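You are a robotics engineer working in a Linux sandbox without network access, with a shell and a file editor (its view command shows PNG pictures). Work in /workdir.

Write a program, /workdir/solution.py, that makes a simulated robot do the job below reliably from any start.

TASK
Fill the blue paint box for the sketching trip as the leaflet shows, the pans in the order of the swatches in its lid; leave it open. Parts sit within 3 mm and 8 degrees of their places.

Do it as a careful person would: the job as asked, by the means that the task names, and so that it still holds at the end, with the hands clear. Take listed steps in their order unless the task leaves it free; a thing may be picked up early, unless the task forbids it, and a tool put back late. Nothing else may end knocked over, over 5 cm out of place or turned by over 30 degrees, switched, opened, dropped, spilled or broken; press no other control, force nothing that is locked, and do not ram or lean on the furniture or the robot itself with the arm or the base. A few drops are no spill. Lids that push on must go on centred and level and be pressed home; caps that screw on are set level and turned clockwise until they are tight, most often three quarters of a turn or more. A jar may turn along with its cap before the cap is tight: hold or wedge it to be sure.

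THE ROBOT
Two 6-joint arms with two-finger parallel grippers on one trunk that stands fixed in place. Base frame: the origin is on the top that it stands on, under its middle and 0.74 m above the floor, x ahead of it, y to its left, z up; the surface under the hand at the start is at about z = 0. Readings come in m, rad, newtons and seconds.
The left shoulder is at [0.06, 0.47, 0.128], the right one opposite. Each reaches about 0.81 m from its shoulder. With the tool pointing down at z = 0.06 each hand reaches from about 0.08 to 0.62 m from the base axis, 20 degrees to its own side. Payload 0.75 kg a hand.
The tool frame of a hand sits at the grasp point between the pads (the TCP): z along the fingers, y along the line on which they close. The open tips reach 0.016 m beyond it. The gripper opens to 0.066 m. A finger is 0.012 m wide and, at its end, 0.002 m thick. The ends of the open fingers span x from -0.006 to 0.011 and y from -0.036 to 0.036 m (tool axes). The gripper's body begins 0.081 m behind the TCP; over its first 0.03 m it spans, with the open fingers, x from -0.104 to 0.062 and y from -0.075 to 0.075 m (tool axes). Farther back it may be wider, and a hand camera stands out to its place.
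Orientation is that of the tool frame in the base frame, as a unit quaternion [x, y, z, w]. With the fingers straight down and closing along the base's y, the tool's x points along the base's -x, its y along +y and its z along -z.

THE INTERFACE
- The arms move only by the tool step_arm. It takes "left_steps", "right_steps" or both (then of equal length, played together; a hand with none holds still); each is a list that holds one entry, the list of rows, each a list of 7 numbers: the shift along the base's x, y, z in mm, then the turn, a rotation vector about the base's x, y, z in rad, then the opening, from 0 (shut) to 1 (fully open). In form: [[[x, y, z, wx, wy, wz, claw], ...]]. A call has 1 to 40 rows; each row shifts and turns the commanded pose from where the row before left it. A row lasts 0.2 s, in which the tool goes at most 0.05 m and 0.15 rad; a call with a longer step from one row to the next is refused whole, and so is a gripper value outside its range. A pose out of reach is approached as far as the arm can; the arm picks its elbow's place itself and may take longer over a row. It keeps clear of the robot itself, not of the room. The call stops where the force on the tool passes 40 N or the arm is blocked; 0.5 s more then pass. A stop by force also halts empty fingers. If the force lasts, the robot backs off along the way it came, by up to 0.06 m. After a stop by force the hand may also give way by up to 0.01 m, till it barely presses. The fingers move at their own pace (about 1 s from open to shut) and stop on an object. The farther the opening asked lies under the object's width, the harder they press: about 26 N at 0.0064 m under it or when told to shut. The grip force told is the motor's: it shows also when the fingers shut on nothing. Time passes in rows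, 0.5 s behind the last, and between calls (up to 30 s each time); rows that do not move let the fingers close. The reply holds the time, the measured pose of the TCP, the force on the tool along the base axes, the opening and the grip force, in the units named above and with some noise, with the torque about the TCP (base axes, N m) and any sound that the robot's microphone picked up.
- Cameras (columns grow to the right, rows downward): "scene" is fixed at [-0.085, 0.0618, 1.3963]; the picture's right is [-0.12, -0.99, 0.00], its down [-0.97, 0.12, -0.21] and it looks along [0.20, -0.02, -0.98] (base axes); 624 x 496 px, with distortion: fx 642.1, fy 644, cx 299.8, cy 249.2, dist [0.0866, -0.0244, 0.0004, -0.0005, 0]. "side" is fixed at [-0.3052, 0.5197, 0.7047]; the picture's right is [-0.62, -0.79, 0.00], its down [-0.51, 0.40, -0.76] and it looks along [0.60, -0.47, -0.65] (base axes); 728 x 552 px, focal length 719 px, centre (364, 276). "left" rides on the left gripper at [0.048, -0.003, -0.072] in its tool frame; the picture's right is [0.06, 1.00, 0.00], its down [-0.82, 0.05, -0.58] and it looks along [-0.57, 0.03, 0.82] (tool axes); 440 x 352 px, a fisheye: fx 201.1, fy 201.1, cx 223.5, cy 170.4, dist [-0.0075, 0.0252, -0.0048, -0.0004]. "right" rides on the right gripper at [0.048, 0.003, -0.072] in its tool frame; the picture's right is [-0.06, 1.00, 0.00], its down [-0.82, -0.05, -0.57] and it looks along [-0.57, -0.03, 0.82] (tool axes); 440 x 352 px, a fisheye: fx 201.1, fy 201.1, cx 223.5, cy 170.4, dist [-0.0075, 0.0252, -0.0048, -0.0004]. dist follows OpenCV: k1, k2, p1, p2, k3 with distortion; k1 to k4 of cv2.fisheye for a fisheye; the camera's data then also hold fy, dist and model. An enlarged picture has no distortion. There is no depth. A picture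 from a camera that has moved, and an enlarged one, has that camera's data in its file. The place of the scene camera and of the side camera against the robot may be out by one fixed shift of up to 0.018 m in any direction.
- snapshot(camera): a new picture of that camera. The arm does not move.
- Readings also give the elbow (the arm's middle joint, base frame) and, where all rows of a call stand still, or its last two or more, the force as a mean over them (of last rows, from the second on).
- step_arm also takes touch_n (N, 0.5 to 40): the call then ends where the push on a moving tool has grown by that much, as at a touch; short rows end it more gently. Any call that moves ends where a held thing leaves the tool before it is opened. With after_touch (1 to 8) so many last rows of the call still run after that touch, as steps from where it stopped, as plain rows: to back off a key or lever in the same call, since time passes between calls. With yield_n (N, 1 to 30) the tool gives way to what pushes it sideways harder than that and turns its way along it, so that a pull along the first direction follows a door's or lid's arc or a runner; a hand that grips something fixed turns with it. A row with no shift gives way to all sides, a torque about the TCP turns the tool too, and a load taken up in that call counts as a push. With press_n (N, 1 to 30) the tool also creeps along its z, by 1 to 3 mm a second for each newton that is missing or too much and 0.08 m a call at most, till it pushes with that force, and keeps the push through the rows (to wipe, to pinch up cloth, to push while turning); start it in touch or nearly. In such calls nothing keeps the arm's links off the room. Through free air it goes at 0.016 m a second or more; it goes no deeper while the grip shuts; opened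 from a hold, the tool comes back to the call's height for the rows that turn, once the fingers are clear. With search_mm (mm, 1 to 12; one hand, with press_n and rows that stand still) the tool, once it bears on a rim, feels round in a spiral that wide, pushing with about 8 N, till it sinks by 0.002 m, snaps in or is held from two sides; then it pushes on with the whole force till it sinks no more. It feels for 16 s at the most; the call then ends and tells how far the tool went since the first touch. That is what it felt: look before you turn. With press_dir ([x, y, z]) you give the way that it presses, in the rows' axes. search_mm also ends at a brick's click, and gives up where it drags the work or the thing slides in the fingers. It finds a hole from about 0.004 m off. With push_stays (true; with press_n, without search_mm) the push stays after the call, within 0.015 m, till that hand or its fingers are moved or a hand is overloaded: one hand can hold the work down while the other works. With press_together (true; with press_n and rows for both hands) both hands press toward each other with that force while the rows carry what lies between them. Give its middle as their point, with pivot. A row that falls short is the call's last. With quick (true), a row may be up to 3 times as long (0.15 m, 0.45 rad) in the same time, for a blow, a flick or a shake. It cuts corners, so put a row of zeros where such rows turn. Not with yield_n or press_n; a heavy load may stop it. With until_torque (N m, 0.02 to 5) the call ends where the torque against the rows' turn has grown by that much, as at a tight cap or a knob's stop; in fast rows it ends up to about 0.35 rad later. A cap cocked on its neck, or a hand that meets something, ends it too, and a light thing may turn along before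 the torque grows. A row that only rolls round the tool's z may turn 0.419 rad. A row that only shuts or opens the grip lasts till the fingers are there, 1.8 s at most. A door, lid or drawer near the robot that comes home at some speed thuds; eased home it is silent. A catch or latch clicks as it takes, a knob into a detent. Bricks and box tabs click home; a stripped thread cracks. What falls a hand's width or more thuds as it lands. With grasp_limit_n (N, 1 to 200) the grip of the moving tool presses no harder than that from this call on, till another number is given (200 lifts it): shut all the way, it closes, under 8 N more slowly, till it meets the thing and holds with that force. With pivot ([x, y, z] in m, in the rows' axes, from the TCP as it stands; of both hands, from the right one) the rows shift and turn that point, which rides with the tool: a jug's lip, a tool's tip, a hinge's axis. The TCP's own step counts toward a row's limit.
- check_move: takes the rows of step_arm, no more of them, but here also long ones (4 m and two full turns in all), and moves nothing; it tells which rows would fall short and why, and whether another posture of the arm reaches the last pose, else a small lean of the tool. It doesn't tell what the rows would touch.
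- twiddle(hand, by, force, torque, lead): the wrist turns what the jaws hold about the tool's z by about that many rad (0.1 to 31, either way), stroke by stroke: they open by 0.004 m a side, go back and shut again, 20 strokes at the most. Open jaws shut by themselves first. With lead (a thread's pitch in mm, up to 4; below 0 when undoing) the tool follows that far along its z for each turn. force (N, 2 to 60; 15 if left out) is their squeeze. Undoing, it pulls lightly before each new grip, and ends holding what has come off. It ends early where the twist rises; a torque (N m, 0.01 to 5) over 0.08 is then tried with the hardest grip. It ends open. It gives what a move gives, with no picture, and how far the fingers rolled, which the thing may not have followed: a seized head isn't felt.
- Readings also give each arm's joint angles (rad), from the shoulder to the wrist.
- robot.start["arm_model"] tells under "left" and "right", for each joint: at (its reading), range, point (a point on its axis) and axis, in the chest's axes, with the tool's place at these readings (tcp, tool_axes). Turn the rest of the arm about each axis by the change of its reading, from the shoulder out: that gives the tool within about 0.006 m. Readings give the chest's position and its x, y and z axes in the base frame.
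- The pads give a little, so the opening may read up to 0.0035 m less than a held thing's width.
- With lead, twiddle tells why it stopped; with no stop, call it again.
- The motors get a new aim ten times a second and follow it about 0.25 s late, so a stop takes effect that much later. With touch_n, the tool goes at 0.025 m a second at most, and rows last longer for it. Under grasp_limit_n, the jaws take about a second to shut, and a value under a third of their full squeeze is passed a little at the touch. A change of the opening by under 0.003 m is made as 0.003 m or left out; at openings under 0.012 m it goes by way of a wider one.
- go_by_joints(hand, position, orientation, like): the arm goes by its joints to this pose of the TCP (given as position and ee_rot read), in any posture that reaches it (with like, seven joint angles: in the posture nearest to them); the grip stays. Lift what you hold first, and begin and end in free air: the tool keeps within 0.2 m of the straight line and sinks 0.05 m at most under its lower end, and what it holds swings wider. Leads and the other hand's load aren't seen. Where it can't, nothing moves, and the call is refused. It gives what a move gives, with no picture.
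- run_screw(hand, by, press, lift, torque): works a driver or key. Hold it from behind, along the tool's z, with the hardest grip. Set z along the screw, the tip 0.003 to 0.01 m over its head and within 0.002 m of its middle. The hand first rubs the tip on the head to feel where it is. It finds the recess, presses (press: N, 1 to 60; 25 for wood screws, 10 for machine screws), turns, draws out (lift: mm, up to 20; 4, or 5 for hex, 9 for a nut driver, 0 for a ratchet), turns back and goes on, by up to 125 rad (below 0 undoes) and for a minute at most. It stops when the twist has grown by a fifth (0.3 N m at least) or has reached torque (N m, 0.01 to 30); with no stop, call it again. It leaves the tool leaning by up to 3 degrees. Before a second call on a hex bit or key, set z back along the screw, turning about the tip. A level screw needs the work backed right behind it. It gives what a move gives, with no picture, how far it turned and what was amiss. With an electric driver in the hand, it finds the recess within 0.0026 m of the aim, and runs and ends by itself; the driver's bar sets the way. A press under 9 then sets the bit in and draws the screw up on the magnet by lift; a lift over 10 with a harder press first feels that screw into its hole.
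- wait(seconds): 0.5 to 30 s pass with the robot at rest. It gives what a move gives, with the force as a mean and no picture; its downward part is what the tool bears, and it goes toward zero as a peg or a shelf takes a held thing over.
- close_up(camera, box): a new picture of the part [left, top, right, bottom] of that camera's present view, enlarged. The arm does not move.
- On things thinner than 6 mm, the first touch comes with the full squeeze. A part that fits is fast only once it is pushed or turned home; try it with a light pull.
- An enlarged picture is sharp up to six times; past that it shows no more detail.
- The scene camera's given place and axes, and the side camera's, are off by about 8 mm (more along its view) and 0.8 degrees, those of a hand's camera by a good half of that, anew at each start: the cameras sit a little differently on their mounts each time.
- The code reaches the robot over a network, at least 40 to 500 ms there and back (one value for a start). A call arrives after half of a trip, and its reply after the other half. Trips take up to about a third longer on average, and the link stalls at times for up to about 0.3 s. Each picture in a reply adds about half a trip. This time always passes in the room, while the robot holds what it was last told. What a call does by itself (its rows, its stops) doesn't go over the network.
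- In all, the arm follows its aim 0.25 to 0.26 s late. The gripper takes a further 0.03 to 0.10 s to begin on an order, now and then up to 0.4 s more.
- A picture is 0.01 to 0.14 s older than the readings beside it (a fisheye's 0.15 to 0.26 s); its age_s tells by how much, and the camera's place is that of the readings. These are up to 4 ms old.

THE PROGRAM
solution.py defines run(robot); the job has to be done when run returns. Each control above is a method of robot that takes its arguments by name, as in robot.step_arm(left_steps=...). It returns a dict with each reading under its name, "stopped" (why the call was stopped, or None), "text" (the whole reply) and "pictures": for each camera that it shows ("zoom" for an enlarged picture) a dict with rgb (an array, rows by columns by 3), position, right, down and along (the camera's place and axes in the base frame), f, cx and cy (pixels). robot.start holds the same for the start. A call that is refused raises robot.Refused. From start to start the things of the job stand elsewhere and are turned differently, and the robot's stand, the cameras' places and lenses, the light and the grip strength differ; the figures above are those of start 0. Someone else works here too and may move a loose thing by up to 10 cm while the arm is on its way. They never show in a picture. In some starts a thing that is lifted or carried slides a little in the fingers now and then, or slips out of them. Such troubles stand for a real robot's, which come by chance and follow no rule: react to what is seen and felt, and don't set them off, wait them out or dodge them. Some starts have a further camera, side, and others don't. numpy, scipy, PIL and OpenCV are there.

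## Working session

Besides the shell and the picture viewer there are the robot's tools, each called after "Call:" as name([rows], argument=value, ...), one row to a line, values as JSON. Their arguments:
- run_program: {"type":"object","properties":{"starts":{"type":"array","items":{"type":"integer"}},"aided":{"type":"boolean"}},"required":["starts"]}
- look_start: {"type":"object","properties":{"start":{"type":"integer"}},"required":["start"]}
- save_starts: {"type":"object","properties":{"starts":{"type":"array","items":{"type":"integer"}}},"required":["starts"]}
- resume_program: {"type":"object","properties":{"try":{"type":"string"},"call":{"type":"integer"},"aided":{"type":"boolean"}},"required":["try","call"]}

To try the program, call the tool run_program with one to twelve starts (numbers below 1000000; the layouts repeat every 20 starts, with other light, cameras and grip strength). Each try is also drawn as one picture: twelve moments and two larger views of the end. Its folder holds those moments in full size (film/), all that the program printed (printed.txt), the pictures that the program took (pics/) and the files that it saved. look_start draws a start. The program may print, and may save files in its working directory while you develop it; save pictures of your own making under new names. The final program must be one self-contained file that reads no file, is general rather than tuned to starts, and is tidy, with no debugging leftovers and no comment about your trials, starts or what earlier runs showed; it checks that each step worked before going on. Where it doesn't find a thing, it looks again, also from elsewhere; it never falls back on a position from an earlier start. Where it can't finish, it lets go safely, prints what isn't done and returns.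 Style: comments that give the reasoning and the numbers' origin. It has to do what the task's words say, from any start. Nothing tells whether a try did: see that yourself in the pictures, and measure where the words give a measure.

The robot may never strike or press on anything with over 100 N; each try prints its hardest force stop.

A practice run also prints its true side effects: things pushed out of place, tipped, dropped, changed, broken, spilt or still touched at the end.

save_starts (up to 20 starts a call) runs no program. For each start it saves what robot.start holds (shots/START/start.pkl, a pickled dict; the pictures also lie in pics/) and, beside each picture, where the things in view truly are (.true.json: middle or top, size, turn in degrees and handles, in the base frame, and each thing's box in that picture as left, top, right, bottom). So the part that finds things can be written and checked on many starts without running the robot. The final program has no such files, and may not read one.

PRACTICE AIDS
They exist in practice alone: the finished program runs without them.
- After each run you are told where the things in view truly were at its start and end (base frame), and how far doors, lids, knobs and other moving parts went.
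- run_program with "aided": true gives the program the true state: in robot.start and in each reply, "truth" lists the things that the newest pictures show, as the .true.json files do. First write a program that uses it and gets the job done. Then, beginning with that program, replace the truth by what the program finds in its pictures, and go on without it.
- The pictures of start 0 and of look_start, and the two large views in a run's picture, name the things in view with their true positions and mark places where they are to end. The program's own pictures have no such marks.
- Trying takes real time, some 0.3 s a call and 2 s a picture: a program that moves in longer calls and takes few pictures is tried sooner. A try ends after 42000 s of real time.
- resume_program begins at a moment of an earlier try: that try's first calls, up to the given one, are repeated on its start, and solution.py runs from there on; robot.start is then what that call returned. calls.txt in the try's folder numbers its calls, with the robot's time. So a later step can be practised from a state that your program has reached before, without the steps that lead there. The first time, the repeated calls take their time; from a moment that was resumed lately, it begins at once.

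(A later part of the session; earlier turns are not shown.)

```bash
cd /workdir; cat src/60_arm.py src/70_room.py
```

```text
# ---------------------------------------------------------------------------
# Moving one arm, and looking with its camera.
# ---------------------------------------------------------------------------

FULL_OPENING = 66.0
FINGER_GAP = 4.5       # between an open finger and a part: twice what the arm lands off at worst
FAST, SLOW, CREEP = 40.0, 10.0, 4.0       # mm per row of 0.2 s
LEAST_ELBOW = UPPER_BEND + 0.35           # 9 mm short of full stretch, where the elbow can lock the wrong way


class Trouble(Exception):
    """A step didn't work out; the caller decides how to go on."""


# Points on the gripper, in the tool's frame: the rail, the camera, the bracket opposite, the wrist.
HAND_POINTS = np.vstack([
    block_corners((-28, 0, 28), (-75, -38, 0, 38, 75), (-81, -125)),
    block_corners((45, 66), (-16, 16), (-62, -110)),
    block_corners((-65, -104), (-28, 28), (-81, -140)),
    block_corners((-40, 0, 40), (-45, 0, 45), (-170, -230)),
    block_corners((-12, 18), (-55, 55), (-35,)),
])


def fingertip_points(opening):
    """Points on the outside of both fingers' last 15 mm, in the tool's frame."""
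    return np.array([(x, side * (opening / 2 + y), z) for z, y in ((16, 2.5), (11, 5.5), (6, 8.5), (1, 11.5))
                     for x in (-3, 3.3, 10) for side in (-1, 1)])


def finger_corners(opening, side):
    """A hull round one finger in the tool's frame: a wedge from the tip back to the rail."""
    sections = ((16, (-2, 9), 2.5), (-6, (-6, 13), 16), (-30, (-11, 18), 36), (-62, (-18, 24), 36))
    return np.array([(x, side * (opening / 2 + y), z) for z, xs, thick in sections for x in xs for y in (0, thick)])


def fingertip_edges(opening):
    """The outline of the fingers' inner faces toward the tip, where the camera sees past them."""
    end, flank = np.array([1.0, 0, 0]), unit(np.array([-0.178, 0, -1.0]))
    rows = []
    for y in (-opening / 2, opening / 2):
        corner = np.array([-1.7, y, 16.0])
        rows += [[corner + s * end, end, UP] for s in np.linspace(1, 9, 12)]
        rows += [[corner + s * flank, flank, -end] for s in np.linspace(2, 30, 20)]
    return np.array(rows)


class Arm:
    """The joints are soft and stick: each follows its command only beyond a dead band.

    So every move starts from the readings, and where a joint turns round, the command
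    first crosses that band.
    """

    def __init__(self, robot, side):
        self.robot, self.side, self.reply = robot, side, robot.start
        self.lens = View(robot.start["pictures"][side])
        self.kin = Kinematics(side, inv(self.read_pose()) @ self.lens.told)
        self.way = np.ones(6)               # the direction in which each joint last moved
        self.goal = self.joints()           # where the last move should have ended
        self.asked_opening = FULL_OPENING
        self.settled = True
        self.held = self.hold = None        # the shape between the fingers, and the tool's pose in its frame

    def read_pose(self):
        return pose(1000 * np.array(self.reply[self.side + "_position"]),
                    Rotation.from_quat(self.reply[self.side + "_ee_rot"]).as_rotvec())

    def joints(self):
        return self.kin.inverse(self.read_pose())

    def tool(self):
        return self.kin.true_tool(self.joints())

    def opening(self):
        return 1000 * self.reply[self.side + "_gripper_width"]

    def reach_margin(self, T):
        """How far (rad) the joints would be from their ends, and from a nearly straight elbow or wrist."""
        q = self.kin.readings_for(T)
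        return min(*(q - JOINT_RANGE[:, 0]), *(JOINT_RANGE[:, 1] - q), q[2] - LEAST_ELBOW - 0.05, q[4] - 0.3)

    def base_clearance(self, T):
        """How far the hand would be from the 100 mm round the shoulder that the robot keeps clear, by its readings."""
        points = apply(self.kin.forward(self.kin.readings_for(T)), HAND_POINTS)
        return norm((points - self.kin.shoulder)[:, :2]).min() - 100

    def command_for(self, q, way):
        """The command under which the joints come to rest at q, having moved in these directions.

        The bands' half widths were measured by rocking each joint. The shoulder's grows
        with its load, and gravity shifts it by about its own half width.
        """
        band = np.array([0.0025, 0.001 + 0.034 * abs(self.kin.load(q)[0]), 0.0055, 0.0028, 0.0022, 0.0028])
        return self.kin.forward(q + (way - np.eye(6)[1]) * band)

    def between(self, q0, q1, step):
        """Joint angles along the straight line, turning as the joints would, and never at full stretch."""
        p0, p1 = self.kin.forward(q0)[:3, 3], self.kin.forward(q1)[:3, 3]
        count = int(max(norm(p1 - p0) / step, abs(q1 - q0).max() / (step / 300))) + 1
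        path = []
        for s in np.arange(1, count) / count:
            T = self.kin.forward(q0 + s * (q1 - q0))
            T[:3, 3] = p0 + s * (p1 - p0)
            path.append(self.kin.inverse(T))
        return [q + max(0, LEAST_ELBOW - q[2]) * np.array([0, -0.5, 1, 0, -0.5, 0]) for q in path + [q1]]

    def send(self, rows, **options):
        rows = [[*map(float, row), self.asked_opening / FULL_OPENING] for row in rows]
        self.settled = False
        for first in range(0, len(rows), 40):
            self.reply = self.robot.step_arm(**{self.side + "_steps": [rows[first:first + 40]]}, **options)
            if self.reply["stopped"]:
                self.way, self.goal = np.ones(6), self.joints()       # a stop sets the command to the readings
                raise Trouble(f"the {self.side} arm was stopped: {self.reply['stopped']}")

    def move(self, *legs, touching=False):
        """Take the true tool through poses, each given with its speed.

        While it touches something, it goes on from its last goal, so that the push doesn't pile up,
        and the shoulder isn't turned round for a trifle, since that can lift the hand by 3 mm.
        """
        q = farthest = self.goal if touching else self.joints()
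        trifle = np.array([0.5, 4 if touching else 0.5, 0.5, 0.5, 0.5, 0.5]) * 1e-3
        command, rows = self.command_for(q, self.way), []
        for T, step in legs:
            for q_next in self.between(q, self.kin.readings_for(T), step):
                self.way = np.where((farthest - q_next) * self.way > trifle, -self.way, self.way)
                farthest = np.where((q_next - farthest) * self.way > 0, q_next, farthest)
                q, before, command = q_next, command, self.command_for(q_next, self.way)
                row = np.r_[command[:3, 3] - before[:3, 3], turn_of(command @ inv(before))]
                pieces = int(max(norm(row[:3]) / 49, norm(row[3:]) / 0.148)) + 1
                rows += [row / pieces] * pieces
            if step > SLOW:
                rows.append(np.zeros(6))       # or the lagging arm would cut the corner
        self.goal = q
        self.send(rows)
        if norm(self.miss(legs[-1][0])) > 25:
            raise Trouble(f"the {self.side} arm didn't get where it was sent")

    def miss(self, T):
        """How far the fingertips are from where T has them."""
        return (self.tool() @ TIP - T @ TIP)[:3, 3]

    def descend(self, T, heights):
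        """Come down over T in stages. Joints that keep turning one way follow best, and each stage corrects the last."""
        for height in heights:
            self.move((moved(T, UP * height), CREEP))

    def lift(self, height):
        """Straight up from a touch, the first 3 mm slowly."""
        here = self.tool()
        self.move((moved(here, UP * 3), CREEP), (moved(here, UP * height), SLOW), touching=True)

    def open_to(self, opening):
        self.asked_opening = min(opening, FULL_OPENING)
        self.send([np.zeros(6)])

    def grip(self, shape, T):
        """Close on the part that lies at T; the fingers push it to their middle."""
        self.asked_opening = 0.0
        self.send([np.zeros(6)] * 2, grasp_limit_n=shape.force)
        self.held, self.hold = shape, inv(T) @ self.tool()
        self.hold = self.hold @ pose((0, inv(self.hold)[1, 3], 0))

    def holds(self):
        """Whether the opening fits the part. Sponge gives by up to a quarter."""
        return self.held is not None and 0.7 < self.opening() / self.held.width(self.hold) < 1.1

    def held_pose(self):
        return self.tool() @ inv(self.hold)

    def held_size(self):
        size = list(self.held.size)
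        across = np.argmax(abs(self.hold[:2, 1]))
        size[across] = min(size[across], self.opening() + 0.5)
        return size

    def release(self):
        self.open_to(self.held.width(self.hold) + 2 * FINGER_GAP)
        self.held = None

    def settle(self):
        """Let the arm come to rest: a picture is up to 0.26 s older than the readings that go with it."""
        if not self.settled:
            self.reply, self.settled = self.robot.wait(seconds=0.5), True

    def look(self, points=None, margin=6):
        """The hand camera's whole picture, or the part of it round these world points, enlarged."""
        self.settle()
        if points is None:
            picture = self.robot.snapshot(camera=self.side)["pictures"][self.side]
        else:
            self.lens.camera = self.tool() @ self.kin.mount()
            # Enlarged pictures have a plain lens, which stretches too much beyond this range.
            pixels = np.clip(self.lens.project(points), (90, 15), (355, 260))
            box = np.r_[pixels.min(0) - margin, pixels.max(0) + margin]
            picture = self.robot.close_up(camera=self.side, box=box.tolist())["pictures"]["zoom"]
        view = View(picture)
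        view.joints = self.kin.inverse(view.told @ inv(self.kin.told_mount))
        view.tool = self.kin.true_tool(view.joints)
        view.camera = view.tool @ self.kin.mount()
        for side in (-1, 1):
            view.hide(apply(view.tool, finger_corners(self.opening(), side)))
        return view

    def find_fingertips(self):
        """Learn where the camera sits from where the open fingers are in its picture."""
        edges = fingertip_edges(self.opening())
        view = self.look(apply(self.tool(), edges[:, 0]), margin=22)
        view.hidden[:] = 0
        light = cv2.GaussianBlur(view.rgb, (0, 0), 0.8).max(2)
        black = np.percentile(light, 8) + 10
        image = np.clip(light / black, 1.2, 2.4) / 0.4
        fit = fit_edges(view, image, edges, view.tool, view.tool, [6, 4, 8] + [1e-4] * 3, (40, 25, 12, 6, 3, 2))
        if fit.share > 0.6:
            self.kin.seen_mount = inv(fit.pose) @ view.camera
        return fit.share > 0.6
# ---------------------------------------------------------------------------
# The room: where the box is, what lies on the table, and what stands in the
# arms' way. The world's frame is that of the scene camera, levelled on the box.
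# ---------------------------------------------------------------------------

LEAFLET_SIZE, LEAFLET_LEAN = (420.0, 297.0), 29 * DEG       # an A3 sheet on a stand behind the lid
LEAFLET_SLOPE = np.array([0, np.sin(LEAFLET_LEAN), np.cos(LEAFLET_LEAN)])
LEAFLET_CORNERS = [(x * LEAFLET_SIZE[0], 0, 0) + s * LEAFLET_SIZE[1] * LEAFLET_SLOPE
                   for x in (-0.5, 0.5) for s in (0, 1)]


def find_leaflet(view, box):
    """The middle of the leaflet's foot, with the box's axes: it is greyer than the table and the wall."""
    x, half = np.array([1.0, 0, 0]), LEAFLET_SIZE[0] / 2
    foot = [[s * x, x, LEAFLET_SLOPE] for s in np.linspace(5 - half, half - 5, 80)]
    sides = [[side * half * x + s * LEAFLET_SLOPE, LEAFLET_SLOPE, -side * x]
             for side in (-1, 1) for s in np.linspace(5, 180, 30)]
    rgb = cv2.GaussianBlur(view.rgb, (0, 0), 0.7)
    rgb *= WOOD / wood_colour(view.from_above(np.arange(50, 500, 5.0), np.arange(-400, 400, 5.0), 0)[0])
    grey = np.clip((rgb[..., 2] + 10) / (rgb[..., 0] + 10), 0.55, 0.8) / 0.1
    view.hide(apply(box, block_corners(*BOX_OUTLINE, (-BOX_TOP, 2))), 2)
    nearest = box @ pose((0, BOX_OUTLINE[1][1], -BOX_TOP))
    best = best_fit(fit_edges(view, grey, np.array(foot + sides), nearest @ pose((dx, dy, 0)), nearest,
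                              [80, 80, 0.1, 1e-3, 1e-3, 0.2], (20, 20, 10, 5, 2))
                    for dx in (-50, 0, 50) for dy in (20, 70))
    return best.pose if best.share > 0.5 else nearest


SLIDE = 3.0       # how far past the pocket's middle a part is first sent


class Part:
    """One step of the leaflet."""

    def __init__(self, name, shape, pocket):
        self.name, self.shape = name, shape
        self.swatch = self.colour = None        # its colour in the lid, and its own once it has been picked up
        self.mouth = pose((*pocket, 0.0))       # in the box's frame
        self.seat = moved(self.mouth, -UP * shape.depth)
        self.placed = False
        self.failures = []                      # the arms and low corners with which it didn't go in

    def entering(self, corner, height, shift, tilt=1.0):
        """Its pose in the box's frame with one corner low, at this height and shifted toward that corner.

        A short part shifts by swinging about the wrist, whose joints stick far less than the big ones.
        """
        swing = 0.0 if self.shape.long else (SLIDE - shift) / (HAND + TIP[2, 3])
        slope = tilt * np.array(corner) * (self.shape.fall / np.array(self.shape.size[:2]) + swing)
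        T = pose(turn=(-slope[1], slope[0], 0))
        lowest = apply(T, self.shape.foot())[:, 2].min()
        return self.mouth @ moved(T, (*(np.array(corner) * shift), height - lowest))


def leaflet_steps():
    parts = [Part(f"paint pan {i + 1}", PAN, pocket) for i, pocket in enumerate(PAN_POCKETS)]
    parts += [Part(f"water cup {i + 1}", CUP, pocket) for i, pocket in enumerate(CUP_POCKETS)]
    return parts + [Part(shape.name, shape, pocket) for shape, pocket in (
        (BLOCK, BLOCK_POCKET), (ERASER, ERASER_POCKET), (PEN, PEN_POCKET), (BRUSH, BRUSH_POCKET))]


class Room:
    def __init__(self, robot):
        self.robot = robot
        self.camera = self.box = self.leaflet = None
        self.whole_view = self.box_view = None
        self.empty_box = None           # its pose and a view of it, from before anything was put in
        self.parts = leaflet_steps()
        self.origin = np.zeros(3)       # the robot's own
        self.finds = []                 # loose things that look like parts
        self.mistakes = []              # finds that a closer look didn't bear out

    def clearance(self, points):
        """How far the nearest of these points is from the leaflet, the wall, the mast and the arms' bases."""
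        x, y, z = apply(inv(self.leaflet), points).T
        sheet = np.maximum(abs(x) - LEAFLET_SIZE[0] / 2, z * LEAFLET_SLOPE[1] - y * LEAFLET_SLOPE[2])
        wall = LEAFLET_SIZE[1] * LEAFLET_SLOPE[1] - y       # no nearer than the top of the leaning sheet
        x, y, z = (points - self.origin).T
        # The mast leans back from a foot; each arm stands on a turret on a low plate.
        mast = np.minimum(np.hypot(x + 0.25 * (z - 70), y) - 20, np.maximum(np.hypot(x, y) - 48, z - 110))
        out = np.hypot(x - 60, abs(y) - 470)
        bases = np.minimum(np.maximum(out - 60, z - 170), np.maximum(out - 105, z - 20))
        return min(sheet.min(), wall.min(), mast.min(), bases.min())

    def case(self):
        return Find(Case(), self.box @ Case.place)

    def box_distance(self, points):
        """How far points are from the box and its lid as seen from above, below zero on them."""
        return self.case().distance(points * (1, 1, 0) - UP * 1e3)

    def on_box(self, find):
        return self.box_distance(find.pose[:3, 3]) < 0

    def on_insert(self, find):
        return (abs(apply(inv(self.box), find.pose[:3, 3])[:2]) < np.array(INSERT_SIZE) / 2 + 3).all()

    def waiting(self, shape=None):
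        return [part for part in self.parts if not part.placed and shape in (None, part.shape)]

    def strays(self):
        """The parts that have been picked up and aren't in their places."""
        return [part for part in self.waiting() if part.colour is not None]

    def placed_things(self):
        return [Find(part.shape, self.box @ part.seat) for part in self.parts if part.placed]

    def box_edges(self):
        """Where the insert's top borders on something darker: at its rim and at the empty pockets."""
        pockets = [shifted(part.shape.pocket_edges(), part.mouth[:3, 3]) for part in self.waiting()]
        return np.vstack([inward(INSERT_RIM), *pockets])

    def look(self, points=None):
        """The scene camera's whole picture, or the part round these world points, enlarged."""
        if points is None:
            return View(self.robot.snapshot(camera="scene")["pictures"]["scene"], self.camera)
        pixels = np.clip(self.whole_view.project(points), 0, self.whole_view.hidden.shape[::-1])
        if np.ptp(pixels, axis=0).min() < 12:
            return None
        box = np.r_[pixels.min(0), pixels.max(0)].tolist()
        return View(self.robot.close_up(camera="scene", box=box)["pictures"]["zoom"], self.camera)

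    def find_box(self):
        """Find the box from above. The first time, it also shows how the scene camera is really tilted."""
        first = self.camera is None
        # Full, it is hard to tell from the leaflet behind its lid; but it won't have been turned round.
        angles = np.arange(0, 360, 3) * DEG if first else yaw_of(self.box) + np.arange(-90, 90, 3) * DEG
        for _ in range(3):
            whole = self.whole_view = self.look()
            guess = search_box(whole, np.arange(-100, 700, 4.0), np.arange(-450, 450, 4.0), angles)
            view = self.look(apply(guess, block_corners((-130, 130), (-95, 245), (0,))))
            spread = [20, 20, 25, 0.015, 0.015, 0.05] if first else [20, 20, 0.1, 1e-3, 1e-3, 0.05]
            fit = rough_box(view, self.box_edges(), guess, spread, (24, 12, 6)) if view else Fit(guess)
            note("find_box", round(fit.share, 2), fit.count, twist_of(fit.pose))  #DBG
            if fit.share > 0.3:
                self.box, self.box_view = upright(fit.pose, BOX_TOP), view
                if first:
                    self.camera = whole.camera = view.camera = self.box @ inv(fit.pose) @ view.camera
                    self.leaflet = find_leaflet(whole, self.box)
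                return
        raise Trouble("the paint box can't be seen")

    def read_swatches(self):
        """The colours in the lid, row by row from the left, are those of the pans."""
        self.empty_box = self.box, self.box_view
        for part, centre in zip(self.parts, SWATCHES):
            part.swatch = colour_at(self.box_view, apply(self.box, centre + PATCH))

    def add(self, find):
        """Note a find. Of two in one place the clearer stays; each closer look that failed counts against it."""
        find.score -= 0.15 * sum(find.repeats(other, 6) for other in self.mistakes)
        twins = [other for other in self.finds if find.repeats(other, 18)]
        if all(find.score > other.score for other in twins) and find.score > find.shape.least_score:
            self.finds = [other for other in self.finds if other not in twins] + [find]

    def gather(self, view, centre, radius):
        """Add what this view shows on the table to the finds."""
        view.hide(apply(self.leaflet, LEAFLET_CORNERS))       # it shows pictures of all the parts
        for find in spot(view, filter(self.waiting, SHAPES), centre, radius):
            if not self.on_box(find) and self.clearance(find.pose[None, :3, 3]) > 0:
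                self.add(find)

    def gather_strays(self):
        """Add the parts that have come to lie on the box, where it looks other than it did when empty."""
        empty_pose, empty_view = self.empty_box
        for part in self.strays():
            shape = part.shape
            for find in spot(self.box_view, [shape.on_white(part.colour)], self.case().pose[:3, 3], 190, BOX_TOP):
                # What shows where a part was put is most likely that part.
                near = any(thing.shape.distance(*apply(inv(thing.pose), find.pose[:3, 3])[:2]) < 4
                           for thing in self.placed_things())
                find = Find(shape, find.pose, find.score + (0.2 if near else 0.5), find.colour)
                if self.on_box(find) and not any(find.repeats(thing, 12) for thing in self.placed_things()):
                    top = apply(find.pose, PATCH + UP * shape.size[2])
                    before = colour_at(empty_view, apply(empty_pose @ inv(self.box), top))
                    if abs(np.log((colour_at(self.box_view, top) + 20) / (before + 20))).max() > 0.2:
                        self.add(find)

    def survey(self):
        """Look for the missing parts all over the table and the box, in enlarged pictures from above."""
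        self.finds = []
        self.gather_strays()
        for x in (50, 290, 530):
            for y in (-420, -140, 140, 420):
                view = self.look(block_corners((x - 160, x + 160), (y - 180, y + 180), (0,)))
                if view:
                    self.gather(view, (x, y), 220)

    def in_place(self, parts):
        """Those of the parts that lie in their pockets as seen from above."""
        view = self.look(apply(self.box, INSERT_CORNERS))
        box = fit_edges(view, paleness(view), self.box_edges(), self.box, self.box,
                        [2, 2, 0.1, 1e-3, 1e-3, 0.02], (4, 2, 1.5)).pose
        keep("end", view=view, B=box)  #DBG
        return [part for part in parts if part.shape.lies_at(view, box @ part.seat)]

    def bare_places(self, radius):
        """Points of the table with nothing but wood within this radius, nearest to the box's front first."""
        xs, ys = np.arange(40, 560, 4.0), np.arange(-420, 420, 4.0)
        rgb, seen = self.whole_view.from_above(xs, ys, 0.0)
        wooden = seen & (norm(tint(rgb) - tint(wood_colour(rgb))) < 0.09)
        rows, columns = np.nonzero(4 * cv2.distanceTransform(wooden.astype(np.uint8), cv2.DIST_L2, 3)[::6, ::6] > radius)
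        points = np.c_[xs[6 * columns], ys[6 * rows], 0 * rows]
        free = self.box_distance(points) > radius
        for find in self.finds:
            free &= find.distance(points) > radius
        return sorted(points[free], key=lambda point: norm(point - apply(self.box, (0, -100, 0))))
```

```bash
cd /workdir; cat src/10_geometry.py src/20_views.py src/30_box.py src/40_kinematics.py
```

```text
"""Fill the paint box as the leaflet shows."""
import cv2
import numpy as np
from scipy.optimize import least_squares, linear_sum_assignment
from scipy.spatial.transform import Rotation

# ---------------------------------------------------------------------------
# Geometry. Lengths are in mm, angles in rad, poses are 4 x 4 matrices.
# ---------------------------------------------------------------------------

DEG = np.pi / 180
UP = np.array([0.0, 0.0, 1.0])


def pose(shift=(0, 0, 0), turn=(0, 0, 0)):
    """The pose with this origin and this rotation vector."""
    T = np.eye(4)
    T[:3, :3] = cv2.Rodrigues(np.array(turn, float))[0]
    T[:3, 3] = shift
    return T


def flat(x, y, z, yaw):
    """The pose of a thing that stands upright."""
    return pose((x, y, z), (0, 0, yaw))


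def inv(T):
    return np.linalg.inv(T)


def apply(T, points):
    return np.asarray(points, float) @ T[:3, :3].T + T[:3, 3]


def moved(T, shift):
    """T shifted along the world's axes."""
    return pose(shift) @ T


def turn_of(T):
    return Rotation.from_matrix(T[:3, :3]).as_rotvec()


def twist_of(T):
    """Shift and rotation vector of a pose as six numbers."""
    return np.r_[T[:3, 3], turn_of(T)]


def yaw_of(T):
    return np.arctan2(T[1, 0] - T[0, 1], T[0, 0] + T[1, 1])


def upright(T, z):
    """T without its tilt, at this height."""
    return flat(T[0, 3], T[1, 3], z, yaw_of(T))


def tilt_of(T):
    return np.arccos(np.clip(T[2, 2], -1, 1))


def wrap(angle, period=2 * np.pi):
    return (angle + period / 2) % period - period / 2


def norm(v):
    return np.linalg.norm(v, axis=-1)


def unit(v):
    return v / (norm(v)[..., None] + 1e-12)


def block_corners(x, y, z):
    """The eight corners of a cuboid, given by its three ranges."""
    return np.array([(a, b, c) for a in x for b in y for c in z], float)
# ---------------------------------------------------------------------------
# Pictures, and fitting the edges of a known shape to them.
# ---------------------------------------------------------------------------

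class View:
    """A picture together with its lens and the camera's pose in the world."""

    def __init__(self, picture, camera=None):
        self.rgb = np.asarray(picture["rgb"], np.float32)
        self.focal = np.array([picture["f"], picture.get("fy", picture["f"])])
        self.centre = np.array([picture["cx"], picture["cy"]])
        self.dist = picture.get("dist")
        self.fisheye = picture.get("model") == "fisheye"
        axes = np.array([picture[k] for k in ("right", "down", "along")], float).T
        self.told = pose(1000 * np.array(picture["position"]), Rotation.from_matrix(axes).as_rotvec())
        self.camera = self.told if camera is None else camera
        self.hidden = np.zeros(self.rgb.shape[:2], np.uint8)

    def project(self, points):
        """Pixels of world points; far outside the picture for points behind the lens."""
        p = (np.asarray(points, float) - self.camera[:3, 3]) @ self.camera[:3, :3]
        xy, z = p[..., :2], p[..., 2:]
        k = self.dist
        if self.fisheye:
            r = norm(xy)[..., None] + 1e-9
            a = np.arctan2(r, z)
            xy = xy / r * a * (1 + a**2 * (k[0] + a**2 * (k[1] + a**2 * (k[2] + a**2 * k[3]))))
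        else:
            xy = xy / np.maximum(z, 1.0)
            if k is not None:
                # The two tangential terms come to under a pixel and are left out.
                r2 = np.minimum(norm(xy)[..., None] ** 2, 1.0)
                xy = xy * (1 + r2 * (k[0] + r2 * (k[1] + r2 * k[4])))
        return np.where(z > 1.0, xy * self.focal + self.centre, -1e4)

    def sees(self, pixels):
        """Which pixels lie in the picture and are not known to be covered."""
        h, w = self.hidden.shape
        x, y = np.moveaxis(np.rint(pixels), -1, 0)
        inside = (x > 0) & (x < w - 1) & (y > 0) & (y < h - 1)
        return inside & (self.hidden[np.clip(y, 0, h - 1).astype(int), np.clip(x, 0, w - 1).astype(int)] == 0)

    def hide(self, points, margin=3):
        """Mark what lies behind the convex body with these corners as covered."""
        pixels = self.project(points)
        if np.abs(pixels).max() < 9e3:
            hull = cv2.convexHull(np.rint(pixels).astype(np.int32))
            cv2.fillConvexPoly(self.hidden, hull, 1)
            cv2.polylines(self.hidden, [hull], True, 1, 2 * margin)

    def colours(self, points):
        """The colours at those of the world points that can be seen."""
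        pixels = self.project(points)
        x, y = np.rint(pixels[self.sees(pixels)]).astype(int).T
        return self.rgb[y, x]

    def from_above(self, xs, ys, z):
        """The picture redrawn on the level plane z, at xs (columns) and ys (rows), and where it is seen."""
        x, y = np.meshgrid(xs, ys)
        pixels = self.project(np.stack([x, y, np.full(x.shape, z)], -1)).astype(np.float32)
        return cv2.remap(self.rgb, pixels, None, cv2.INTER_LINEAR), self.sees(pixels)


def rect_edges(centre, size, inset=1.5, spacing=2.5):
    """Edge samples round a level rectangle, as rows of point, direction and outward normal."""
    rows = []
    for axis in (0, 1):
        along, across = np.eye(3)[axis], np.eye(3)[1 - axis]
        half = size[axis] / 2 - inset
        for side in (-1, 1):
            for s in np.linspace(-half, half, max(3, int(size[axis] / spacing))):
                rows.append([centre + s * along + side * size[1 - axis] / 2 * across, along, side * across])
    return np.array(rows)


def ring_edges(centre, diameter, count=40):
    """The same round a level circle."""
    a = np.arange(count) * 2 * np.pi / count
    out = np.c_[np.cos(a), np.sin(a), 0 * a]
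    return np.stack([centre + out * diameter / 2, np.cross(UP, out), out], 1)


def block_creases(size, top, radius, inset):
    """Samples along the edges of a rounded cuboid's core: point, direction and the normals of both faces."""
    core, rows = np.array(size) / 2 - radius, []
    for axis in np.flatnonzero(core > inset):
        along, a, b = np.roll(np.eye(3), -axis, 0)
        for s in np.linspace(-1, 1, int(2 * core[axis])) * (core[axis] - inset):
            rows += [[UP * (top - size[2] / 2) + s * along + (i * a + j * b) * core, along, i * a, j * b]
                     for i in (-1, 1) for j in (-1, 1)]
    return np.array(rows)


def outline(creases, radius, eye):
    """The edge samples of those creases, rounded with this radius, that bound the body as seen from eye."""
    point, along, a, b = np.moveaxis(creases, 1, 0)
    out = unit(np.cross(along, point - eye))
    out *= np.sign((out * (a + b)).sum(1))[:, None]
    return np.stack([point + radius * out, along, out], 1)[((out * a).sum(1) > 0) & ((out * b).sum(1) > 0)]


def shifted(edges, shift):
    return edges + np.outer((1, 0, 0), shift)


def inward(edges):
    """The same edges with their bright side inside."""
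    return edges * np.array([1, 1, -1])[:, None]


def find_edges(view, image, T, edges, reach, innermost=False):
    """Look across each predicted edge for the nearest, or the innermost, clear rise of `image`.

    `image` is scaled so that a rise of 1 is a clear edge; in one with three channels,
    any change of colour counts as a rise. Gives the samples that found an edge, the
    pixels found, the directions across, the weights, and how many samples were in sight.
    """
    point = apply(T, edges[:, 0])
    pixel = view.project(point)
    along = unit(view.project(point + 0.3 * edges[:, 1] @ T[:3, :3].T) - pixel)
    across = along[:, ::-1] * (1, -1)
    side = ((view.project(point + 0.3 * edges[:, 2] @ T[:3, :3].T) - pixel) * across).sum(1)
    across *= np.sign(side)[:, None]
    steps = np.arange(-reach - 1.5, reach + 1.51, 0.5)
    path = pixel[:, None] + across[:, None] * steps[:, None]
    profile = np.mean([cv2.remap(image, (path + d * along[:, None]).astype(np.float32), None, cv2.INTER_LINEAR)
                       for d in (-1.5, 0, 1.5)], 0)
    seen = view.sees(path)
    rise = profile[:, 4:] - profile[:, :-4]
    if rise.ndim == 3:
        rise = norm(rise)
    before, here, after = rise[:, :-2], rise[:, 1:-1], rise[:, 2:]
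    steps = steps[3:-3]
    peak = (here >= before) & (here > after) & seen[:, :-6] & seen[:, 6:]
    # All clear edges count alike, so that the nearest one wins, not the strongest.
    strength = np.minimum(here, 1.0) * peak
    if innermost:
        strength *= np.cumsum(strength == 1, 1) - (strength == 1) == 0
        i, k = np.arange(len(edges)), np.argmax(strength, 1)
    else:
        i, k = np.arange(len(edges)), np.argmax(strength * np.exp(-(steps / reach) ** 2), 1)
    a, b, c = before[i, k], here[i, k], after[i, k]
    offset = steps[k] + 0.25 * (a - c) / np.minimum(a - 2 * b + c, -1e-9)
    ok = strength[i, k] > 0.2
    found = pixel + across * offset[:, None]
    return edges[ok, 0], found[ok], across[ok], strength[i, k][ok], view.sees(pixel).sum()


class Fit:
    """A fitted pose, with the share and the number of the edge samples in sight that agree with it.

    Its merit ranks it among other fits: faint edges count less, and missing ones against it.
    """

    def __init__(self, T, share=0.0, count=0, merit=0.0):
        self.pose, self.share, self.count, self.merit = T, share, count, merit


def best_fit(fits):
    return max(fits, key=lambda fit: fit.merit)


def fit_edges(view, image, edges, start, prior, spread, reaches, innermost=False):
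    """Move a pose from `start` till the shape's edges lie on those in the picture.

    edges: the samples, or a function that gives them for the camera's place in the shape's frame.
    prior, spread: the expected pose and its six standard deviations in its own axes.
    reaches: the search width in pixels for each round, from wide to narrow.
    """
    spread = np.asarray(spread, float)
    x = twist_of(inv(prior) @ start)
    nudges = np.diag([0.02] * 3 + [2e-4] * 3)

    def pose_at(v):
        return prior @ pose(v[:3], v[3:])

    for reach in reaches:
        T = pose_at(x)
        samples = edges(apply(inv(T), view.camera[:3, 3])) if callable(edges) else edges
        points, found, across, weight, in_sight = find_edges(view, image, T, samples, reach, innermost)
        if len(weight) < 8:
            return Fit(start)

        def misses(v):
            return ((view.project(apply(pose_at(v), points)) - found) * across).sum(1)

        miss = misses(x)
        slope = np.stack([(misses(x + d) - miss) / d.sum() for d in nudges], 1)
        step = np.zeros(6)
        # Reweighted least squares with a shrinking tolerance. Neighbouring samples err
        # together, so each counts as no better than a third of the search width.
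        for tolerance in np.array([1, 0.7, 0.5, 0.35, 0.35, 0.35]) * reach:
            w = weight / (1 + ((miss + slope @ step) / tolerance) ** 2) ** 2 / (reach / 3) ** 2
            step = -np.linalg.solve((slope.T * w) @ slope + np.diag(spread**-2), (slope.T * w) @ miss + x / spread**2)
        x = x + step
    agree = np.abs(misses(x)) < max(0.8, 0.3 * reaches[-1])
    share = agree.sum() / max(1, in_sight)
    return Fit(pose_at(x), share, agree.sum(), share * weight[agree].sum())


def paleness(view):
    """The weakest colour channel: high on white, low on paint and in shade.

    A unit is 6 % of the brightest thing nearby, so light and exposure drop out.
    """
    pale = cv2.GaussianBlur(view.rgb, (0, 0), 0.7).min(2)
    return pale / cv2.GaussianBlur(cv2.dilate(pale, np.ones((41, 41))) + 20, (0, 0), 15) / 0.06


def colourfulness(view):
    """All three channels, with a change of 8 % as the unit."""
    return np.log(cv2.GaussianBlur(view.rgb, (0, 0), 1.2) + 20) / 0.08


def best_match(layers, templates, angles):
    """Slide and turn templates over feature layers; the best summed response and its angle per pixel."""
    size = templates[0].shape[0]
    best = np.full(layers[0].shape, -np.inf, np.float32)
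    best_angle = np.zeros(layers[0].shape, np.float32)
    for angle in angles:
        turn = cv2.getRotationMatrix2D(((size - 1) / 2,) * 2, -angle / DEG, 1)
        score = sum(cv2.filter2D(layer.astype(np.float32), -1, cv2.warpAffine(template, turn, (size, size)),
                                 borderType=cv2.BORDER_CONSTANT) for layer, template in zip(layers, templates))
        best_angle[score > best] = angle
        best = np.maximum(best, score)
    return best, best_angle


def mean_of(mask):
    """The template that takes the mean over a mask."""
    return mask / mask.sum()
# ---------------------------------------------------------------------------
# The paint box. Its frame lies in the middle of the white insert's top, with x
# along the hinge to the right and y toward the hinge. The sizes were measured
# in enlarged pictures.
# ---------------------------------------------------------------------------

BOX_TOP = 17.0
INSERT_SIZE = (214.0, 144.0)
CARD_CENTRE, CARD_SIZE = np.array([0.0, 153.0, -13.0]), (190.0, 120.0)
BOX_OUTLINE = ((-110.0, 110.0), (-75.0, 228.0))       # with the open lid
SWATCHES = np.array([(-74.3 + 29.7 * i, y, CARD_CENTRE[2]) for y in (179.5, 127.0) for i in range(6)])
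PAN_POCKETS = [(-90.0 + 24 * i, y) for y in (50.0, 2.0) for i in range(6)]
CUP_POCKETS = [(80.0, 48.0), (80.0, 4.0)]
BLOCK_POCKET, ERASER_POCKET = (54.0, -48.0), (89.0, -48.0)
PEN_POCKET, BRUSH_POCKET = (-37.0, -34.0), (-37.0, -58.0)

INSERT_CORNERS = block_corners((-110, 0, 110), (-75, 0, 75), (0,))
INSERT_RIM = rect_edges(np.zeros(3), INSERT_SIZE)
BLUE_FRAMES = np.vstack([INSERT_RIM, rect_edges(CARD_CENTRE, CARD_SIZE)])


def blueness(rgb):
    """Near 1 on the box's blue and 0 on white, wood and black, whatever the exposure."""
    r, _, b = np.moveaxis(cv2.GaussianBlur(rgb, (0, 0), 0.7), -1, 0)
    return np.clip((b - r - 6) / (b + r + 30) / 0.2, 0, 1)


def search_box(view, xs, ys, angles):
    """The box's rough pose: a blue frame with a pale card in it, next to a pale insert on darker wood."""
    cell = xs[1] - xs[0]
    rgb, seen = view.from_above(xs, ys, BOX_TOP)
    pale = np.clip(np.log((rgb.min(2) + 1) / np.median(rgb.min(2)[seen] + 1)) / 0.4, 0, 1)
    grid = np.arange(-int(270 / cell), int(270 / cell) + 1) * cell
    x, y = np.meshgrid(grid, grid)

    def within(centre, size, margin=0):
        return 1.0 * ((abs(x - centre[0]) < size[0] / 2 + margin) & (abs(y - centre[1]) < size[1] / 2 + margin))

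    insert, card = within((0, 0), INSERT_SIZE), within(CARD_CENTRE, CARD_SIZE)
    lid_frame = within(CARD_CENTRE, CARD_SIZE, 15) - card
    surround = within((0, 0), INSERT_SIZE, 20) - insert
    templates = [mean_of(lid_frame) - mean_of(card), (mean_of(insert) - mean_of(surround) + mean_of(card)) / 2]
    score, angle = best_match([blueness(rgb) * seen, pale * seen], templates, angles)
    i, j = np.unravel_index(np.argmax(score), score.shape)
    return flat(xs[j], ys[i], BOX_TOP, angle[i, j])


def rough_box(view, edges, guess, spread, reaches):
    """The box's pose to about a pixel, in a picture that shows most of it.

    The pockets repeat every 24 mm, so the blue frames, which don't, come first. A wide
    search can stray, so narrower ones are tried too, and the pockets decide.
    """
    blue, pale, fits = 2 * blueness(view.rgb), paleness(view), []
    for first in range(len(reaches)):
        start = fit_edges(view, blue, BLUE_FRAMES, guess, guess, spread, reaches[first:]).pose
        fits.append(fit_edges(view, pale, edges, start, guess, spread, (3, 2, 1.5)))
    return best_fit(fits)
# ---------------------------------------------------------------------------
# The arms' kinematics, from the arm model in robot.start.
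# ---------------------------------------------------------------------------

UPPER_ARM, FOREARM, HAND = np.array([60.0, 0.0, 300.0]), 300.0, 199.7
UPPER_LENGTH, UPPER_BEND = np.hypot(60, 300), np.arctan2(60, 300)
JOINT_RANGE = np.array([(-3.05, 3.05), (-1.815, 1.222), (0.035, 3.107), (-3.05, 3.05), (-1.83, 2.2), (-3.05, 3.05)])
DOWN = pose(turn=(0, np.pi, 0))       # fingers down, closing along the world's y
TIP = pose((3.3, 0.0, 16.0))          # the middle between the fingertips, which are 10 mm wide


def turn_y(a):
    c, s = np.cos(a), np.sin(a)
    return np.array([[c, 0, s], [0, 1, 0], [-s, 0, c]])


def turn_z(a):
    c, s = np.cos(a), np.sin(a)
    return np.array([[c, -s, 0], [s, c, 0], [0, 0, 1]])


def tool_pose(tip, yaw=0.0, lean=0.0):
    """The tool with its fingertips at this point, turned by yaw and leaning about its closing line."""
    return flat(*tip, yaw) @ DOWN @ pose(turn=(0, lean, 0)) @ inv(TIP)


class Kinematics:
    """One arm: the ideal chain that the readings follow, and the errors that the real one has.

    The errors are six joint offsets, three sags (shoulder, elbow and wrist give way with
    the load on them), the shoulder's place in the world, and the hand camera's place and
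    turn on its mount.
    """

    ERROR_SPREAD = np.r_[[0.03, 0.02, 0.02, 0.05, 0.05, 0.05], [0.02] * 3, [25, 25, 1], [0.4] * 3, [0.008] * 3]

    def __init__(self, side, mount):
        self.sign = -1 if side == "left" else 1       # the left arm's roll joints count the other way
        self.shoulder = np.array([60.0, -470.0 * self.sign, 128.0])
        self.told_mount = mount                       # the camera on the tool, as the pictures state it
        self.seen_mount = mount                       # and as the fingertips in its picture show it
        self.errors = np.zeros(18)

    def forward(self, q):
        s, T = self.sign, np.eye(4)
        waist = turn_z(s * q[0])
        forearm = waist @ turn_y(q[1] + q[2])
        T[:3, :3] = forearm @ turn_z(s * q[3]) @ turn_y(q[4]) @ turn_z(s * q[5])
        T[:3, 3] = self.shoulder + waist @ turn_y(q[1]) @ UPPER_ARM + FOREARM * forearm[:, 2] + HAND * T[:3, 2]
        return T

    def inverse(self, T):
        """Joint angles with the elbow up; out of reach, the elbow's angle is that of a straight arm."""
        s = self.sign
        wrist = T[:3, 3] - HAND * T[:3, 2] - self.shoulder
        azimuth = np.arctan2(wrist[1], wrist[0])
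        cosine = (wrist @ wrist - UPPER_LENGTH**2 - FOREARM**2) / (2 * UPPER_LENGTH * FOREARM)
        bend = np.arccos(np.clip(cosine, -1, 1))
        upper = (np.arctan2(np.hypot(wrist[0], wrist[1]), wrist[2])
                 - np.arctan2(FOREARM * np.sin(bend), UPPER_LENGTH + FOREARM * np.cos(bend)))
        M = (turn_z(azimuth) @ turn_y(upper + bend)).T @ T[:3, :3]
        return np.array([s * azimuth, upper - UPPER_BEND, bend + UPPER_BEND, s * np.arctan2(M[1, 2], M[0, 2]),
                         np.arccos(np.clip(M[2, 2], -1, 1)), s * np.arctan2(M[2, 1], -M[2, 0])])

    @staticmethod
    def load(q):
        """The weight's moment about shoulder, elbow and wrist, up to a factor (m of lever)."""
        wrist = 0.05 * np.sin(q[1] + q[2] + q[4])
        elbow = wrist + 0.21 * np.sin(q[1] + q[2])
        return np.array([elbow + 0.306 * np.sin(q[1] + UPPER_BEND), elbow, wrist])

    def offsets(self, q, errors):
        offsets = errors[:6].copy()
        offsets[[1, 2, 4]] += errors[6:9] * self.load(q)
        return offsets

    def true_tool(self, q, errors=None):
        """Where the tool really is at these joint readings."""
        errors = self.errors if errors is None else errors
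        return moved(self.forward(q + self.offsets(q, errors)), errors[9:12])

    def readings_for(self, T):
        """The joint readings at which the tool really is at T."""
        q = self.inverse(moved(T, -self.errors[9:12]))
        return q - self.offsets(q - self.offsets(q, self.errors), self.errors)

    def mount(self, errors=None):
        errors = self.errors if errors is None else errors
        return TIP @ pose(errors[12:15], errors[15:]) @ inv(TIP) @ self.seen_mount

    def calibrate(self, sightings):
        """Fit the errors to pairs of joint readings and true camera poses; gives the misfits in mm."""
        def misfits(errors):
            mount = self.mount(errors)
            # Compared at the tool, where it matters. 0.1 degree weighs as much as 0.4 mm.
            return np.array([twist_of(inv(camera @ inv(mount)) @ self.true_tool(q, errors))
                             for q, camera in sightings]) * ([1] * 3 + [230] * 3)

        def residuals(x):
            return np.r_[misfits(x * self.ERROR_SPREAD).ravel() / 0.4, x]

        self.errors = least_squares(residuals, self.errors / self.ERROR_SPREAD).x * self.ERROR_SPREAD
        return norm(misfits(self.errors))
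```

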